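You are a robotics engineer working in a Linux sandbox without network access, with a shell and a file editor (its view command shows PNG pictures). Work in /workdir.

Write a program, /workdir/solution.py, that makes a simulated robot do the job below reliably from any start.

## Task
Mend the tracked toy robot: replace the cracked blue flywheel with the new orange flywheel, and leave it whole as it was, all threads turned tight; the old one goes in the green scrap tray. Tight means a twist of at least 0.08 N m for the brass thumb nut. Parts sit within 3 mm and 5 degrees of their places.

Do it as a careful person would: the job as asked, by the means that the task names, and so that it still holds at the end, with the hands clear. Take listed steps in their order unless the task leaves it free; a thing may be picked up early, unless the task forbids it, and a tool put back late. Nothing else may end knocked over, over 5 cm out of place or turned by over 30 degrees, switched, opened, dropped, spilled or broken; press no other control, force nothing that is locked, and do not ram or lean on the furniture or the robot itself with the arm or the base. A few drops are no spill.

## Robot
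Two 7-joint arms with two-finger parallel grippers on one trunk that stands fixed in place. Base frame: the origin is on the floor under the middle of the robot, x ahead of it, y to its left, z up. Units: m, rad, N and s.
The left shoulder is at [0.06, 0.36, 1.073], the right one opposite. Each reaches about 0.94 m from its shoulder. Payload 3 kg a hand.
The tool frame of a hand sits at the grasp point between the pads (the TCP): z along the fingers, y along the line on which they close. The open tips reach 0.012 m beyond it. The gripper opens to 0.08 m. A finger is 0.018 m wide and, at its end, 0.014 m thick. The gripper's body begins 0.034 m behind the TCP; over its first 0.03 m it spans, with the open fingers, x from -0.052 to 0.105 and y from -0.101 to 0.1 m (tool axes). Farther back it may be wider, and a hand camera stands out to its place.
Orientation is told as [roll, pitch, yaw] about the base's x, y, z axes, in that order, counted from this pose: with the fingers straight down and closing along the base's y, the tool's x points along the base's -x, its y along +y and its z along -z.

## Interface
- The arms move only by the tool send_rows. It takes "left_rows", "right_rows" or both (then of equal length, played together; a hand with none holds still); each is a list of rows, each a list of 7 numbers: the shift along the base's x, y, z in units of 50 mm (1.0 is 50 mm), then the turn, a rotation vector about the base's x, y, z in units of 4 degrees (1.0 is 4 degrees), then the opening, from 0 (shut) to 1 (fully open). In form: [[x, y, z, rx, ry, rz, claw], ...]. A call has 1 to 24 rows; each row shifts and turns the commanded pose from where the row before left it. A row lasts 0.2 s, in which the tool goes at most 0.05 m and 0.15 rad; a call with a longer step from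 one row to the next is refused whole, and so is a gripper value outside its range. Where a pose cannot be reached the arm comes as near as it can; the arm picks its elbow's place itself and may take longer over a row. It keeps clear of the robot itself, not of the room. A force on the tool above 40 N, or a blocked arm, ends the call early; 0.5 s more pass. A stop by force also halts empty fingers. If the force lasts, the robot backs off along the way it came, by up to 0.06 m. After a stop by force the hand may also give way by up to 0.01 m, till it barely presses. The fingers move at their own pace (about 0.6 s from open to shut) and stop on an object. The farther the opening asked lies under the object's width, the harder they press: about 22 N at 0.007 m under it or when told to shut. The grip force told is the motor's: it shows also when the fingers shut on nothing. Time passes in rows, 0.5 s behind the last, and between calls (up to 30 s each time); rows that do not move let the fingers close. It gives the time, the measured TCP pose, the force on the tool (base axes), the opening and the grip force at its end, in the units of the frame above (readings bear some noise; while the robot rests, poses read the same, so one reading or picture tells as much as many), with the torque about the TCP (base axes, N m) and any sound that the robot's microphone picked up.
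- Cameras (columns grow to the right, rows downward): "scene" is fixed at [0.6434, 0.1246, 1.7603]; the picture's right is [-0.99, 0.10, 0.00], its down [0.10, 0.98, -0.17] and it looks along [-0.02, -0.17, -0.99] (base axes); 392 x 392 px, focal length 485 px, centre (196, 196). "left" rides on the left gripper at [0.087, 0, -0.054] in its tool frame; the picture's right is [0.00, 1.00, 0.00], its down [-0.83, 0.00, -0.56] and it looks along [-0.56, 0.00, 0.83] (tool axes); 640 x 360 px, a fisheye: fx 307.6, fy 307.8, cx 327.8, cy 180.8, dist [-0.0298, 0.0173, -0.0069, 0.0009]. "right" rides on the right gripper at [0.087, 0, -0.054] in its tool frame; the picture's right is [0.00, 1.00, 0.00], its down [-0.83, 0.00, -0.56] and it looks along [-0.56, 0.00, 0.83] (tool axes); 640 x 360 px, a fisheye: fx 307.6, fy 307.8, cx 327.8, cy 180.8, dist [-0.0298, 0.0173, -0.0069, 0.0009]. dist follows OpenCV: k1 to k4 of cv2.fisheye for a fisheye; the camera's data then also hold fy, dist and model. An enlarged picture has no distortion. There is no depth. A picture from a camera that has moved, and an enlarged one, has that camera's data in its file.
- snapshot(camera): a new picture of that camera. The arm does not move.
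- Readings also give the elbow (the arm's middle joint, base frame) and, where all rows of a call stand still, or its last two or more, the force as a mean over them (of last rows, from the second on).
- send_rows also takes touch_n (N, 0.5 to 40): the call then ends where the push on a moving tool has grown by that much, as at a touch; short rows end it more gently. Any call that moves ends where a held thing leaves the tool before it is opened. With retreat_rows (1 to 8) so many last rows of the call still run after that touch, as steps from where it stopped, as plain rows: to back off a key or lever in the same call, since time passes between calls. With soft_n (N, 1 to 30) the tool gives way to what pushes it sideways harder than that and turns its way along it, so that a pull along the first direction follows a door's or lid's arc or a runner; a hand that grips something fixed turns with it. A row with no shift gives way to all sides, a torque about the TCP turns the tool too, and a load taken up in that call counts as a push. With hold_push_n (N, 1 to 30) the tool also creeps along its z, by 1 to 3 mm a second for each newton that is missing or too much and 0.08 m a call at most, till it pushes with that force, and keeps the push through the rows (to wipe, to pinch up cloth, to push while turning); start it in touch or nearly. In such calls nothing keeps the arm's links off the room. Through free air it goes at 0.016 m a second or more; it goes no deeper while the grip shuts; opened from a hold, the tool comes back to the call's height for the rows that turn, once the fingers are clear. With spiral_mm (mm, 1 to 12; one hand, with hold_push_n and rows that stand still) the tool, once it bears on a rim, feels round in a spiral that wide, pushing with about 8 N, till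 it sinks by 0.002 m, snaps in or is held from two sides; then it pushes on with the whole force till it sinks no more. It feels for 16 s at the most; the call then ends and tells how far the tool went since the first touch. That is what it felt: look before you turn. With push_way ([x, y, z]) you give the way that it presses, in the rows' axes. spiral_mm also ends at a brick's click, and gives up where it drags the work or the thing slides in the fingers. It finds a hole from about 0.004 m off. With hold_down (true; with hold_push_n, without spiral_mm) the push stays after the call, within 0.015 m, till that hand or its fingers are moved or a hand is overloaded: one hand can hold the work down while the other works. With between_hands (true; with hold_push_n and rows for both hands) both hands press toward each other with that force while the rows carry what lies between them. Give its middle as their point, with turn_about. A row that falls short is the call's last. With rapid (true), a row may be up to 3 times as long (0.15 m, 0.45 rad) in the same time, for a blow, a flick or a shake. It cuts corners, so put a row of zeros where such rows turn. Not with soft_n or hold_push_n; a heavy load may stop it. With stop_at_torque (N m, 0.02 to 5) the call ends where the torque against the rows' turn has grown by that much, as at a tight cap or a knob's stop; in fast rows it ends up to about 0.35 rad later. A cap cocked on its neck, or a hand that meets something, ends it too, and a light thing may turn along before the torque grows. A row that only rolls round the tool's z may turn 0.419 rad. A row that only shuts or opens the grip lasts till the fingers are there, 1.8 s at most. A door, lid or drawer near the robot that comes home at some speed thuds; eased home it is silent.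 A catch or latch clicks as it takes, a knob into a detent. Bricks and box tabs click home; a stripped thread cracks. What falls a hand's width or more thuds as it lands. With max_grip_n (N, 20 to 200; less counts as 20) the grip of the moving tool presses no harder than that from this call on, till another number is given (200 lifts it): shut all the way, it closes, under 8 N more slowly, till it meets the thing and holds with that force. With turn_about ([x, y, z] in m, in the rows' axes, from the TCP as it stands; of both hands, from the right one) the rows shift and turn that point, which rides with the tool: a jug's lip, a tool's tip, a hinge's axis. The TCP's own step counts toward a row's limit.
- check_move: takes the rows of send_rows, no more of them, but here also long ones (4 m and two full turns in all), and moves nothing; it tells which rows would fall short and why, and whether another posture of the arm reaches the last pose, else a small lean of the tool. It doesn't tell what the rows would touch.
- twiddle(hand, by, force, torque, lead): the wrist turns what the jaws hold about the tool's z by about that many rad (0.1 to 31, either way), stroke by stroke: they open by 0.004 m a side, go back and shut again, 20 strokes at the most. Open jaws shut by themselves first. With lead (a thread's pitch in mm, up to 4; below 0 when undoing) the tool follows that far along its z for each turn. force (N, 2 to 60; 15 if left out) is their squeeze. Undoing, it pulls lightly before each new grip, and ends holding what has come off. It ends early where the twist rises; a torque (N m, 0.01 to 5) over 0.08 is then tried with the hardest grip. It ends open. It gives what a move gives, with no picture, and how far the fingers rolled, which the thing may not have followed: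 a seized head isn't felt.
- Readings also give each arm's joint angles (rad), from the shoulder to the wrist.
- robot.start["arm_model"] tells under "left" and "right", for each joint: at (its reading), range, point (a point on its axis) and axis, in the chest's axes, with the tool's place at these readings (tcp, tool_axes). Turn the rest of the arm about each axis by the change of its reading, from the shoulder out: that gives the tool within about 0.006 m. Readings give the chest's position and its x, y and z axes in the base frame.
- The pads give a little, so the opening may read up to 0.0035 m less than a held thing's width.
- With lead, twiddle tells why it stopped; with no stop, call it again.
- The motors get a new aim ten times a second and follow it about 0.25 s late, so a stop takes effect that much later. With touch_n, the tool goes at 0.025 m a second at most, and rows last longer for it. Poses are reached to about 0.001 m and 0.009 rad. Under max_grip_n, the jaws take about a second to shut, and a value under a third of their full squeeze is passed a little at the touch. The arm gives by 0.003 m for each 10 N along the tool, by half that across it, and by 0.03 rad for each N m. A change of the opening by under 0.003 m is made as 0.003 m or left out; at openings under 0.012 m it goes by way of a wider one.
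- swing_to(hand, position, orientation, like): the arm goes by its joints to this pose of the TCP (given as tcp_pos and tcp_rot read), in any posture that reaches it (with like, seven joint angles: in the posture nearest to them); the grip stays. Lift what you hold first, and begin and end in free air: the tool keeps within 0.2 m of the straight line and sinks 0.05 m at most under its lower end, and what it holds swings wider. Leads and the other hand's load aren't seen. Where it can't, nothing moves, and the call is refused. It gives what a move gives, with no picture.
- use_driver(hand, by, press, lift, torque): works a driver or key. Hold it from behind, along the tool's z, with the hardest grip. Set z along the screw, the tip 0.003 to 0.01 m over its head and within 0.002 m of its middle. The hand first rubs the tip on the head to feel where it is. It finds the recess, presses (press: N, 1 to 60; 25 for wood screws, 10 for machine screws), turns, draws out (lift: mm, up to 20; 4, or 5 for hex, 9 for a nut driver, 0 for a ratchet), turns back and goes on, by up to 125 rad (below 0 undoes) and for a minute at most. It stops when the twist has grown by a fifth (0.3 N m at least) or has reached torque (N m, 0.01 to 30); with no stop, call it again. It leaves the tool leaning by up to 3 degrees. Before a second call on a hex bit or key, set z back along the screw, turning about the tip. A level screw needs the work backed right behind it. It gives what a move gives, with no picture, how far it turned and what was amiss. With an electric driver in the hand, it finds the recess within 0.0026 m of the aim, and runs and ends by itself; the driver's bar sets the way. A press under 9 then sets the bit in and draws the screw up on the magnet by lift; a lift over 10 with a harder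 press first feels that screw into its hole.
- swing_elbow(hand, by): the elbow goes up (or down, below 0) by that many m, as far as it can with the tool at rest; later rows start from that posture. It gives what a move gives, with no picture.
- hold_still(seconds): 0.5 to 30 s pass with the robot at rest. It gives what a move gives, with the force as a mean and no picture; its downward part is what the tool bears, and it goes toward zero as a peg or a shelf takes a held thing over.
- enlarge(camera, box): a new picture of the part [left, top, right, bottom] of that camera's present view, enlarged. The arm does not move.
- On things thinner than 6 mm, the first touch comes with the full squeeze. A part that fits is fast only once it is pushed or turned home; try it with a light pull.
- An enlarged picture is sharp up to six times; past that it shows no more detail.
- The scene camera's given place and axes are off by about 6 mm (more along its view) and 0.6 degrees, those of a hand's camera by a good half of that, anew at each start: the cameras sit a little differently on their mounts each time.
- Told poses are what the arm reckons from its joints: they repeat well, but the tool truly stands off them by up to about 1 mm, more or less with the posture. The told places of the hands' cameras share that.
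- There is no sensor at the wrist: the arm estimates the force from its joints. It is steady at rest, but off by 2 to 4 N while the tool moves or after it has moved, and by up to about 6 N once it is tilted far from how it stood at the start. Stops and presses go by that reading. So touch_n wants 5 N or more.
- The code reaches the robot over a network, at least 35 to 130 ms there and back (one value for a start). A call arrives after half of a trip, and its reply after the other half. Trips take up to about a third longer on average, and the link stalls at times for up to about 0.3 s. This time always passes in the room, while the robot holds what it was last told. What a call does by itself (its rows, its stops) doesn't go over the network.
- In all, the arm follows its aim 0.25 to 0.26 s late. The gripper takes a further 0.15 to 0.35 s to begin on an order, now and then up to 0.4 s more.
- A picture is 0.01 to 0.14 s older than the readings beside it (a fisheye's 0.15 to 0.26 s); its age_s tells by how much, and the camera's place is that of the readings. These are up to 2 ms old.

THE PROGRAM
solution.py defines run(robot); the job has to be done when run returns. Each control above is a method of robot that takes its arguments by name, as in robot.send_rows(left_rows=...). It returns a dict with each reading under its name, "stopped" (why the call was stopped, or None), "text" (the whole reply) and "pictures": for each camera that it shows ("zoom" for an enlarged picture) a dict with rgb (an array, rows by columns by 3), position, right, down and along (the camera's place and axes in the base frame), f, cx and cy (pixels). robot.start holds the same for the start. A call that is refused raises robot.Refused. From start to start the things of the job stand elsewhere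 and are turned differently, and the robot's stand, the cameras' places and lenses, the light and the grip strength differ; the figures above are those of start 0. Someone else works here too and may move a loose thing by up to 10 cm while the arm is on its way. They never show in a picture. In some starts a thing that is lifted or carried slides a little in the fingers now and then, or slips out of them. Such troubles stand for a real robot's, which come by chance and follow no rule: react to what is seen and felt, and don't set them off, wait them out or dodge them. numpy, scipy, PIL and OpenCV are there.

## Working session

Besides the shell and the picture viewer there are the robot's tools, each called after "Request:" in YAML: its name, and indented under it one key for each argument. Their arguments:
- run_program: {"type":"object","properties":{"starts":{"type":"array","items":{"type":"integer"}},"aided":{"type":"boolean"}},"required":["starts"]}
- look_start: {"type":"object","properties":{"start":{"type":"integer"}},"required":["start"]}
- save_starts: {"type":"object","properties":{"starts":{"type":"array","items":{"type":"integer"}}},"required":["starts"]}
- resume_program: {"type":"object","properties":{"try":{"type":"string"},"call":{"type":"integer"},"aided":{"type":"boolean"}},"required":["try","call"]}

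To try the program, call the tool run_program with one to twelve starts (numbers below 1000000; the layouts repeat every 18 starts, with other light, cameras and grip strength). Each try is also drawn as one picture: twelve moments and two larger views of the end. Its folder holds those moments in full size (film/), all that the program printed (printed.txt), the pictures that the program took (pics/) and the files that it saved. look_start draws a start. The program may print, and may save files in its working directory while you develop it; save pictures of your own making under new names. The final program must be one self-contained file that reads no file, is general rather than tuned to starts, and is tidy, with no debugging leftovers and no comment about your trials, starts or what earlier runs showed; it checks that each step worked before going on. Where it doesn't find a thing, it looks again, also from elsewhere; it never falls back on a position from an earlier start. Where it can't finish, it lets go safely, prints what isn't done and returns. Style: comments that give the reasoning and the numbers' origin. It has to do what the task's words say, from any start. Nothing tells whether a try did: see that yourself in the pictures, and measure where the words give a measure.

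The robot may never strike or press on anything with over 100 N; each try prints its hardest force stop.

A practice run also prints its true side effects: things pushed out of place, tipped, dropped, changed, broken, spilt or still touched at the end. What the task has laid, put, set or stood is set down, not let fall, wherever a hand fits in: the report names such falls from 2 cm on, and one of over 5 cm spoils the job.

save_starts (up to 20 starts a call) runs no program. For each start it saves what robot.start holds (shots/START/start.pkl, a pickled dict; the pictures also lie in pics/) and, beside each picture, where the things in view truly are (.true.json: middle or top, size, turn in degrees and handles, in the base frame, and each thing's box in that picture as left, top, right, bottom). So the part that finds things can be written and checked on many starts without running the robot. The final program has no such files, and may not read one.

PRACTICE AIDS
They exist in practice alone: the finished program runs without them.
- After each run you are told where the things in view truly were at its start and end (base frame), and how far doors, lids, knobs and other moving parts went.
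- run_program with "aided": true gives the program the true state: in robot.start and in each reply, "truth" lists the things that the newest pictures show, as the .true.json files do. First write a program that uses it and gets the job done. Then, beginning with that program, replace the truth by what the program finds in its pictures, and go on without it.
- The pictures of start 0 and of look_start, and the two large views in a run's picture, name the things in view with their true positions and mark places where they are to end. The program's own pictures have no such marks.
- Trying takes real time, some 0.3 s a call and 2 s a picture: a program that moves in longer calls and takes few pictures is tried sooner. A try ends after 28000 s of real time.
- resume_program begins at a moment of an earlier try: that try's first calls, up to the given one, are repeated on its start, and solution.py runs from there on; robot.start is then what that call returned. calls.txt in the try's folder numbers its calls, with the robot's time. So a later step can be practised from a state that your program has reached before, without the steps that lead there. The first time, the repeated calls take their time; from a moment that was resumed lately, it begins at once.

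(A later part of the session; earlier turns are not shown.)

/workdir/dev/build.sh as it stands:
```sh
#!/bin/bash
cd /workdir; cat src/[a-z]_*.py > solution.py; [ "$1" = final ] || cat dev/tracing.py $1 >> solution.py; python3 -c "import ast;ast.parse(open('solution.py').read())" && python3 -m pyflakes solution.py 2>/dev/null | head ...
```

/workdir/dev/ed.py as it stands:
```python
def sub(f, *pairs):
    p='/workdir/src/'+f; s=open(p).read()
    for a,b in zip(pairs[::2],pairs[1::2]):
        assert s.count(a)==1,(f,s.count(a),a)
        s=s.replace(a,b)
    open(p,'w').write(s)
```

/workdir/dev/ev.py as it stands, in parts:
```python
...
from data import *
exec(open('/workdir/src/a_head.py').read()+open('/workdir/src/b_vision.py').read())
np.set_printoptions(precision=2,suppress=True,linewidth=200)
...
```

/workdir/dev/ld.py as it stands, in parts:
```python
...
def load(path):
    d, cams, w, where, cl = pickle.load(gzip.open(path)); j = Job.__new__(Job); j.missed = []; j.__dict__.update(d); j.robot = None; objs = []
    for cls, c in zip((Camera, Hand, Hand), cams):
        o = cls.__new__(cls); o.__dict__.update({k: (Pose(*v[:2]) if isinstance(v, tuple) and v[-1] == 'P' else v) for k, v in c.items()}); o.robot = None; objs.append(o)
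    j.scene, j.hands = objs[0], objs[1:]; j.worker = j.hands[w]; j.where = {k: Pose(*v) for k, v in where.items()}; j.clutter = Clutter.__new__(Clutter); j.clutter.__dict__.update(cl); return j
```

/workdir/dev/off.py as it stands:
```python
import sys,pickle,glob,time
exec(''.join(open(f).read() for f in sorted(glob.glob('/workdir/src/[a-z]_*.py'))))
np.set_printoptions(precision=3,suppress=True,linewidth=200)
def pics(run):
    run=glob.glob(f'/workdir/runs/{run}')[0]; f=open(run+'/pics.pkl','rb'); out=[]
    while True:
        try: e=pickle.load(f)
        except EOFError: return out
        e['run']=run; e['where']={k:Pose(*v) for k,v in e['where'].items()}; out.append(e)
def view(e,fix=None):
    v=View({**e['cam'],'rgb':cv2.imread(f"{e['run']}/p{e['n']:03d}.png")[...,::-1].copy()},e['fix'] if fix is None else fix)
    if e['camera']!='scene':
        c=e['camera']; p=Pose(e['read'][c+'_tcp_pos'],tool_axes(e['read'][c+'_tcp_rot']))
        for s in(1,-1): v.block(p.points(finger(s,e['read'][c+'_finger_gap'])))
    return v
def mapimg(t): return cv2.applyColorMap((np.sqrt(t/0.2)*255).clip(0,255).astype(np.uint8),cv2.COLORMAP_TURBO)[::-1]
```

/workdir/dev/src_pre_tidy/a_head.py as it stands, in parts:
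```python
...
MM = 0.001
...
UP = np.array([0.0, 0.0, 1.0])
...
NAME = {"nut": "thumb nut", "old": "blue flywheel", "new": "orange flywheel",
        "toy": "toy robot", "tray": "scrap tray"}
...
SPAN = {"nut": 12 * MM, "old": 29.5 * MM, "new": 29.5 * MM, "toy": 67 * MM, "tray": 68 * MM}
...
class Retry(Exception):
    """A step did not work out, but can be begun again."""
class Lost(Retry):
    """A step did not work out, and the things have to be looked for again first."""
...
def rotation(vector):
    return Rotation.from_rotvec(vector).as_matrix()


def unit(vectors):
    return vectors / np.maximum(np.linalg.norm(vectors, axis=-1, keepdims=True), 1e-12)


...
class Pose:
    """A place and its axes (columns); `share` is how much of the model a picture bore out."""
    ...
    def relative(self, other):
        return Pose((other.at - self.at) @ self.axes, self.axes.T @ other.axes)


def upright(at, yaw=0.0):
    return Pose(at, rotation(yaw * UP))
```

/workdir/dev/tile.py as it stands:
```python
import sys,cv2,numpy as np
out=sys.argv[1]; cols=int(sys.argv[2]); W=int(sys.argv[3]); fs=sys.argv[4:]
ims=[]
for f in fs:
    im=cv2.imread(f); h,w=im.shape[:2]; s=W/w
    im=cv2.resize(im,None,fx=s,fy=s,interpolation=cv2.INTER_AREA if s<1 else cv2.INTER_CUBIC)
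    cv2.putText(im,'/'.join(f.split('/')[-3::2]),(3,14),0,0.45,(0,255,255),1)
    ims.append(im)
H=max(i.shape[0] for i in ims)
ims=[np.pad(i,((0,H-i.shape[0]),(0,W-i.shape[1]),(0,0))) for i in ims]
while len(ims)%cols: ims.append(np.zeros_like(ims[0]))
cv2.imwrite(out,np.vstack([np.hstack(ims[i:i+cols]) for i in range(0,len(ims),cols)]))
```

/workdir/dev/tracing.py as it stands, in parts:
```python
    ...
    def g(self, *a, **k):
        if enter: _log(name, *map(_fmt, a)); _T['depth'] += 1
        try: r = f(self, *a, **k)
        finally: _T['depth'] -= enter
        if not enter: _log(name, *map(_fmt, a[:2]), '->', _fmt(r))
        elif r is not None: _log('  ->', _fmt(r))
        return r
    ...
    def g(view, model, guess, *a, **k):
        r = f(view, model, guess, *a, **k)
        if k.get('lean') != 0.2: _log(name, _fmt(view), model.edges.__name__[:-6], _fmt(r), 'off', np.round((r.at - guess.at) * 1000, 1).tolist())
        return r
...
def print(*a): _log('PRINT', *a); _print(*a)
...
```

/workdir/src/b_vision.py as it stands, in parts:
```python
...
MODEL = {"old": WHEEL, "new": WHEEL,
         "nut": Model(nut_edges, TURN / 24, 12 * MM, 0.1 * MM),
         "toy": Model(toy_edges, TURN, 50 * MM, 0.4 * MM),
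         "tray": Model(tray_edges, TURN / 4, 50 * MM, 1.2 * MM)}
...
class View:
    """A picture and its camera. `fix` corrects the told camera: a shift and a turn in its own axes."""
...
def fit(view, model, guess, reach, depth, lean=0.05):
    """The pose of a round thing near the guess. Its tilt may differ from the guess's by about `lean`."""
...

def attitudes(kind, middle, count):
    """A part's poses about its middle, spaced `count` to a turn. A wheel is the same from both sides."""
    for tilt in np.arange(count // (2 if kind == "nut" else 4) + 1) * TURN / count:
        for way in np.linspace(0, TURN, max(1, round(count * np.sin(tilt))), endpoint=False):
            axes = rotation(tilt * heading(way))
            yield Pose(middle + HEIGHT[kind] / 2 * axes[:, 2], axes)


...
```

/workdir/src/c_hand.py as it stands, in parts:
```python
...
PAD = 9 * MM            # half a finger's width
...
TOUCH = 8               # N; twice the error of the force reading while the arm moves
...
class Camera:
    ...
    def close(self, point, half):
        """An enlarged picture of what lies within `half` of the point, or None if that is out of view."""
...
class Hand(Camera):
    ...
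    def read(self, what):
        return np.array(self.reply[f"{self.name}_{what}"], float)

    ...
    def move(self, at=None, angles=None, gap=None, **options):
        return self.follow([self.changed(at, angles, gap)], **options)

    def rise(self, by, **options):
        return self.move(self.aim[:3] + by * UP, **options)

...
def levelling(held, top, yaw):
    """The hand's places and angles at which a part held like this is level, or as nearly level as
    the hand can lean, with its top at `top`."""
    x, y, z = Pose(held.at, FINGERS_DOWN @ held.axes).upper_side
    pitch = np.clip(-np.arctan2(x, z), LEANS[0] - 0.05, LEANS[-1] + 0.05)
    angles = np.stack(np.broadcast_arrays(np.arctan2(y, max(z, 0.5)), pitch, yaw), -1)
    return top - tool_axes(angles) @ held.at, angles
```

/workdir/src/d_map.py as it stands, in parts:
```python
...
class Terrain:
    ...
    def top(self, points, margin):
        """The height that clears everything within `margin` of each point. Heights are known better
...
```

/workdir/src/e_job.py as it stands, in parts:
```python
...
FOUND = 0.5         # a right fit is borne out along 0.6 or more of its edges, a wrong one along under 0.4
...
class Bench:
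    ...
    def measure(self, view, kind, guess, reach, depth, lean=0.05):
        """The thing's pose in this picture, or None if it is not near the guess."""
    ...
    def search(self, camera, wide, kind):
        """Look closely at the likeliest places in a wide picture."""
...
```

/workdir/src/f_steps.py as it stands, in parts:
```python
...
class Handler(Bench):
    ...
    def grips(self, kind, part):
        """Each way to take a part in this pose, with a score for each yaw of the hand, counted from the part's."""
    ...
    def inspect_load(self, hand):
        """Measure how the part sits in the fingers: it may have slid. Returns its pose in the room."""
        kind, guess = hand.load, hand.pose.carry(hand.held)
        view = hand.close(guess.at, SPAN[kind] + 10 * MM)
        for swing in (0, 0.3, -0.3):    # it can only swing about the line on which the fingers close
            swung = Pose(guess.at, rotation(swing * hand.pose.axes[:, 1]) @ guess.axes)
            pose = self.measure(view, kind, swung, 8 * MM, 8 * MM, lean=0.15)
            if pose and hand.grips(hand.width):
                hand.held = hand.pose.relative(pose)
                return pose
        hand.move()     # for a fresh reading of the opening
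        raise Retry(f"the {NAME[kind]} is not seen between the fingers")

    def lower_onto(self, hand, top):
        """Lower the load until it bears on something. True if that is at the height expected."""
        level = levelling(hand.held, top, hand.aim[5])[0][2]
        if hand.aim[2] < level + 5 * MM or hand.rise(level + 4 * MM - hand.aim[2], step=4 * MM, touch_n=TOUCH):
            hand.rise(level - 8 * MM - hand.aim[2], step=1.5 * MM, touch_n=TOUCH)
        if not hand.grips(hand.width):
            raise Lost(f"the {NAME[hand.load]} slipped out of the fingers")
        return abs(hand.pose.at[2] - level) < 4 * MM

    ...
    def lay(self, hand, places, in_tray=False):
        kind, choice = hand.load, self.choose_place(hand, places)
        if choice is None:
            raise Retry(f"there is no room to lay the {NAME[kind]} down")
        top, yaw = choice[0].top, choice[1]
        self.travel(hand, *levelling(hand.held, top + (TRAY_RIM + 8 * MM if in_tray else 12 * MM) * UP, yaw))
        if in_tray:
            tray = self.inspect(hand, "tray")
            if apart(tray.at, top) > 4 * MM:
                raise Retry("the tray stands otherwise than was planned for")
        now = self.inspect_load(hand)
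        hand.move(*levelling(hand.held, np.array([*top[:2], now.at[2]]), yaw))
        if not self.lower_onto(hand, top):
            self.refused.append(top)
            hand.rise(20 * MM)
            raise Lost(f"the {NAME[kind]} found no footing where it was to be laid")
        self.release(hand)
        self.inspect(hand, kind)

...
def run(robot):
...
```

View /tmp/t.png

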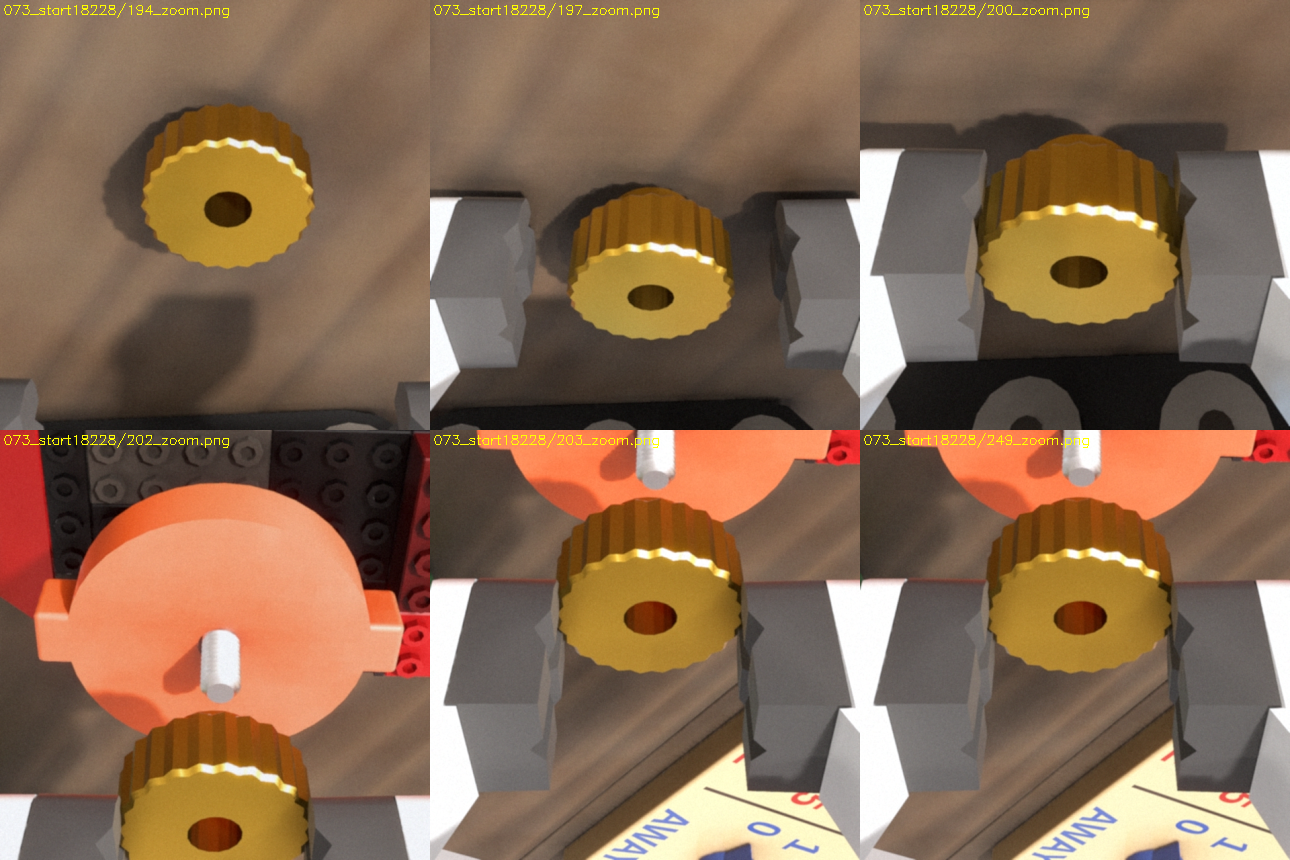

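```bash
cd /workdir; cat > /tmp/e.py <<'EOF'
exec(open('dev/ed.py').read())
sub('f_steps.py', '''        view = hand.close(guess.at, SPAN[kind] + 10 * MM)
        for swing in (0, 0.3, -0.3):    # it can only swing about the line on which the fingers close
            swung = Pose(guess.at, rotation(swing * hand.pose.axes[:, 1]) @ guess.axes)
            pose = self.measure(view, kind, swung, 8 * MM, 8 * MM, lean=0.15)
            if pose and hand.grips(hand.width):
                hand.held = hand.pose.relative(pose)
                return pose
        hand.move()     # for a fresh reading of the opening
        raise Retry(f"the {NAME[kind]} is not seen between the fingers")
''', '''        # It can only slide along the pads, and swing about the line on which they close.
        for reach, swings in ((8 * MM, (0, 0.3, -0.3)), (2 * PAD, (0, 0.3, -0.3, 0.6, -0.6, 0.9, -0.9))):
            view = hand.close(guess.at, SPAN[kind] + reach + 2 * MM)
            for swing in swings:
                swung = Pose(guess.at, rotation(swing * hand.pose.axes[:, 1]) @ guess.axes)
                pose = hand.grips(hand.width) and self.measure(view, kind, swung, reach, reach, lean=0.15)
                if pose:
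                    hand.held = hand.pose.relative(pose)
                    return pose
            hand.move()     # for a fresh reading of the opening
        raise Lost(f"the {NAME[kind]} is not seen between the fingers")
''', '''        now = self.inspect_load(hand)
        hand.move(*levelling(hand.held, np.array([*top[:2], now.at[2]]), yaw))
        if not self.lower_onto(hand, top):
''', '''        seen = None
        with suppress(Lost):    # a load that cannot be made out is set down by feel alone
            seen = self.inspect_load(hand)
            hand.move(*levelling(hand.held, np.array([*top[:2], seen.at[2]]), yaw))
        if not self.lower_onto(hand, top) and seen:
''', '''        if hand.aim[2] < level + 5 * MM or hand.rise(level + 4 * MM - hand.aim[2], step=4 * MM, touch_n=TOUCH):
            hand.rise(level - 8 * MM - hand.aim[2], step=1.5 * MM, touch_n=TOUCH)
        if not hand.grips(hand.width):
''', '''        for depth, step in ((-4 * MM, 4 * MM), (8 * MM, 1.5 * MM)):
            drop = hand.aim[2] - level + depth
            if drop > MM and not (hand.grips(hand.width) and hand.rise(-drop, step=step, touch_n=TOUCH)):
                break
        if not hand.grips(hand.width):
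''')
EOF
python3 /tmp/e.py; awk 'length>120' src/*.py; dev/build.sh; cat > /tmp/a.py <<'EOF'
exec(open('/workdir/dev/off.py').read())
import json
def V(n):
    p=f'/workdir/runs/073_start18228/pics/{n}_zoom'; d=json.load(open(p+'.json')); d['rgb']=cv2.imread(p+'.png')[...,::-1].copy(); return View(d,np.zeros(6))
v=V(203); c=(v.size/2-v.centre)/v.focal; ray=unit(np.r_[c,1]@v.axes); g=upright(v.eye+ray*0.102)
for reach in (8,18):
  for s in (0,.3,-.3,.6,-.6,.9,-.9):
    t=time.time(); p=fit(v,MODEL['nut'],Pose(g.at,rotation(s*v.axes[0])),reach*MM,reach*MM,lean=.15); print(reach,s,(p.at-g.at)/MM,round(np.degrees(p.tilt),1),round(p.share,2),round(time.time()-t,2))
EOF
python3 /tmp/a.py; P=runs/073_start18190; cat $P/printed.txt; grep -c . $P/calls.txt
```

```text
2080 solution.py
8 0 [ 0.068  0.968 -3.191] 2.4 0.85 0.14
8 0.3 [ 0.671 -0.291 -3.241] 16.7 0.3 0.13
8 -0.3 [ 0.283  1.095 -2.448] 17.4 0.31 0.11
8 0.6 [ 5.738 -6.287 -2.166] 33.9 0.23 0.11
8 -0.6 [-1.198  2.715 -2.966] 34.6 0.26 0.1
8 0.9 [ 2.399 -0.363  3.038] 51.3 0.26 0.12
8 -0.9 [-4.614  8.205  1.028] 52.6 0.29 0.08
18 0 [ 0.066  0.971 -3.188] 2.4 0.85 0.21
18 0.3 [-0.133  0.602 -2.118] 18.4 0.3 0.25
18 -0.3 [ 0.082  0.658 -3.651] 16.1 0.3 0.19
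18 0.6 [11.836 13.268 -5.083] 34.9 0.29 0.22
18 -0.6 [-1.14   2.898 -2.694] 31.4 0.29 0.18
18 0.9 [ 2.296 -0.983  2.543] 51.9 0.27 0.25
18 -0.9 [-6.789 11.692  3.984] 54.2 0.28 0.16
Trying to put on the new wheel: the orange flywheel is not where it was.
Trying to put the nut back on: the right hand was stopped on its way.
The thumb nut has slipped out of the fingers.
Trying to put the nut back on: the thumb nut is not seen between the fingers.
The toy robot is mended.
297
```

```bash
cd /workdir; cat > /tmp/s.py <<'EOF'
import glob,re,numpy as np,collections
D=collections.defaultdict(list); slides=[]
for f in sorted(glob.glob('runs/0[3-7]*/trace.txt')):
    if int(f[5:8])<36: continue
    L=open(f).read().split('\n')
    for i,l in enumerate(L):
        m=re.search(r'(fit(?:_flat)?) (pic\d*) (\w+) <.* s ([\d.]+)> off (\[.*\])',l)
        if not m: continue
        nxt=' '.join(L[i+1:i+3]); prev=L[i-1]
        ctx='rise' if 'nut_rise' in nxt and m[1]=='fit' else 'heading' if 'nut_rise' in prev and m[3]=='toy' else 'stud' if 'inspect_stud' in L[i+1] else 'load' if 'inspect_stud' in prev else None
        if ctx: D[ctx,m[3]].append((float(m[4]),f[5:-10],m[2]))
        if ctx=='load' and np.linalg.norm(eval(m[5]))>3: slides.append((m[3],m[5],m[4],f[5:-10]))
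for k,v in D.items(): v.sort(); print(k,len(v),np.percentile([x[0] for x in v],[1,5,50]).round(2),v[:4])
for s in slides: print(s)
EOF
python3 /tmp/s.py
```

```text
('rise', 'nut') 1484 [0.79 0.81 0.86] [(0.76, '043_start180', 'pic26'), (0.76, '066_start364', 'pic35'), (0.76, '071_start557', 'pic33'), (0.77, '043_start185', 'pic28')]
('rise', 'wheel') 1484 [0.66 0.71 0.83] [(0.57, '065_start197', 'pic47'), (0.59, '066_start361', 'pic114'), (0.6, '043_start181', 'pic94'), (0.61, '065_start197', 'pic55')]
('heading', 'toy') 1096 [0.65 0.75 0.9 ] [(0.27, '043_start185', 'pic93'), (0.34, '064_start194', 'pic120'), (0.5, '069_start375', 'pic29'), (0.51, '071_start556', 'pic70')]
('stud', 'stud') 63 [0.83 0.84 0.89] [(0.83, '065_start197', 'pic12'), (0.83, '071_start555', 'pic61'), (0.84, '066_start362', 'pic64'), (0.84, '066_start365', 'pic72')]
('load', 'wheel') 63 [0.69 0.7  0.79] [(0.68, '066_start365', 'pic73'), (0.69, '043_start186', 'pic48'), (0.7, '036_start34', 'pic50'), (0.7, '043_start184', 'pic60')]
('stud', 'wheel') 66 [0.83 0.85 0.89] [(0.82, '071_start552', 'pic72'), (0.83, '065_start197', 'pic33'), (0.84, '043_start184', 'pic67'), (0.85, '064_start192', 'pic67')]
('load', 'nut') 66 [0.9  0.91 0.93] [(0.9, '043_start180', 'pic73'), (0.9, '064_start194', 'pic111'), (0.91, '046_start187', 'pic55'), (0.91, '066_start364', 'pic97')]
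('nut', '[0.2, 0.2, -6.3]', '0.92', '066_start361')
('nut', '[-3.9, -1.2, 10.1]', '0.96', '067_start375')
```

```bash
cd /workdir; cat > /tmp/a.py <<'EOF'
exec(open('/workdir/dev/off.py').read())
import re
from multiprocessing import Pool
def job(run):
    out=[]
    L=open(run+'/trace.txt').read().split('\n'); P={e['n']:e for e in pics(run.split('/')[-1])}
    for i,l in enumerate(L):
        m=re.search(r'fit pic(\d+) (\w+) <(\[.*?\]) yaw ([-\d.]+)',l)
        if m and 'inspect_stud' in L[i-1]:
            v=view(P[int(m[1])]); model=MODEL['nut' if m[2]=='nut' else 'new']; g=upright(eval(m[3]),np.radians(float(m[4])))
            r=[]
            for reach,sh in ((8,3),(18,11)):
              for s in (-.2,-.15,-.1,-.05,.05,.1,.15,.2):
                p=fit(v,model,Pose(g.at+sh*MM*UP,rotation(s*v.axes[0])@g.axes),reach*MM,reach*MM,lean=.15); ok=np.linalg.norm(p.at-g.at)<0.7*MM and p.tilt<0.04
                r.append('+' if ok and p.share>.5 else 'X' if p.share>.5 else '.')
            out.append(f"{m[2]:6}{''.join(r[:8])} {''.join(r[8:])}")
    return out
with Pool(6) as p:
    for o in sorted(sum(p.map(job,sorted(glob.glob('runs/07[01]_*'))),[])): print(o)
EOF
OMP_NUM_THREADS=1 python3 /tmp/a.py; ls runs/073_start18190/pics | grep png | sed -n '68,90p' | tr '\n' ' '
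```

```text
nut   ...++++. ..++++++
nut   ...++++. ..+++++.
nut   ...++++. ...+++++
nut   ...++++. ...++++.
nut   ...++++. ....+++.
nut   ...+++.. ..+++++.
nut   ...+++.. ..+++++.
nut   ...+++.. ...+++++
nut   ...+++.. ...++++.
nut   ...+++.. ...++++.
nut   ...+++.. ...++++.
nut   ...+++.. ...++++.
nut   ...+++.. ...++++.
nut   ...+++.. ...++++.
nut   ...+++.. ....+++.
nut   ...+++X. ...+++++
nut   ...++X+. ...++++.
nut   ...++X.. ...++++.
nut   ....++.. ...+++..
wheel ..++++.. ..++++..
wheel ..++++.. ..++++..
wheel ..++++.. ..++++..
wheel ..++++.. ..++++..
wheel ..++++.. ..++++..
wheel ..++++.. ..++++..
wheel ..++++.. ..++++..
wheel ..++++.. ..++++..
wheel ..++++.. ..++++..
wheel ..++++.. ..++++..
wheel ..++++.. ..++++..
wheel ..++++.. ..++++X.
wheel ..++++.. ...+++..
wheel ..++++.. ...+++..
wheel ..++++X. ..++++X.
wheel ...+++.. ...+++..
wheel ...+++.. ..X+++..
wheel ..X+++.. ..++++..
wheel .XX+++.. .XX+++..
196_zoom.png 197_zoom.png 198_zoom.png 199_zoom.png 200_zoom.png 203_zoom.png 206_zoom.png 209_zoom.png 212_zoom.png 215_zoom.png 216_zoom.png 224_zoom.png 228_zoom.png 230_zoom.png 242_zoom.png 253_zoom.png 264_zoom.png 265_zoom.png 266_right.png 270_zoom.png 271_right.png 276_zoom.png 277_right.png 
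```

```bash
cd /workdir; cat > /tmp/e.py <<'EOF'
exec(open('dev/ed.py').read())
sub('b_vision.py', '''def attitudes(kind, middle, count):
''', '''def fit_swung(view, model, guess, axis, reach, steps):
    """The pose of a part that may have swung about an axis. One fit takes up about 0.1 rad of that."""
    poses = []
    for step in sorted(range(-steps, steps + 1), key=abs):
        swung = Pose(guess.at, rotation(0.12 * step * axis) @ guess.axes)
        poses.append(fit(view, model, swung, reach, reach, lean=0.15))
        if poses[-1].share > 0.75:
            break
    return max(poses, key=lambda pose: pose.share)


def attitudes(kind, middle, count):
''')
sub('f_steps.py', '''        for reach, swings in ((8 * MM, (0, 0.3, -0.3)), (2 * PAD, (0, 0.3, -0.3, 0.6, -0.6, 0.9, -0.9))):
            view = hand.close(guess.at, SPAN[kind] + reach + 2 * MM)
            for swing in swings:
                swung = Pose(guess.at, rotation(swing * hand.pose.axes[:, 1]) @ guess.axes)
                pose = hand.grips(hand.width) and self.measure(view, kind, swung, reach, reach, lean=0.15)
                if pose:
                    hand.held = hand.pose.relative(pose)
                    return pose
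''', '''        for reach, steps in ((8 * MM, 2), (2 * PAD, 8)):
            view = hand.grips(hand.width) and hand.close(guess.at, SPAN[kind] + reach + 2 * MM)
            pose = view and fit_swung(view, MODEL[kind], guess, hand.pose.axes[:, 1], reach, steps)
            if pose and pose.share > FOUND:
                hand.held = hand.pose.relative(pose)
                return pose
''')
EOF
python3 /tmp/e.py; awk 'length>120' src/*.py; dev/build.sh
sed -i 's/for s in (-.2,-.15,-.1,-.05,.05,.1,.15,.2)/for s in (-.3,-.2,-.15,-.1,.07,.15,.2,.3)/; s/p=fit(v,model,\(Pose(g.at+sh\*MM\*UP,rotation(s\*v.axes\[0\])@g.axes)\),reach\*MM,reach\*MM,lean=.15)/p=fit_swung(v,model,\1,v.axes[0],reach*MM,2 if reach==8 else 8)/' /tmp/a.py; OMP_NUM_THREADS=1 python3 /tmp/a.py | uniq -c; P=runs/073_start18190/pics; python3 dev/tile.py /tmp/t.png 4 330 $P/203_zoom.png $P/206_zoom.png $P/209_zoom.png $P/212_zoom.png $P/215_zoom.png $P/216_zoom.png $P/224_zoom.png $P/228_zoom.png
```

```text
2089 solution.py
     14 nut   ++++++++ ++++++++
      2 nut   ++++++X+ ++++++++
      3 nut   .+++++++ ++++++++
     17 wheel ++++++++ ++++++++
      1 wheel ++++++++ ++XX++++
      1 wheel ++++++XX XXXXXXXX
```

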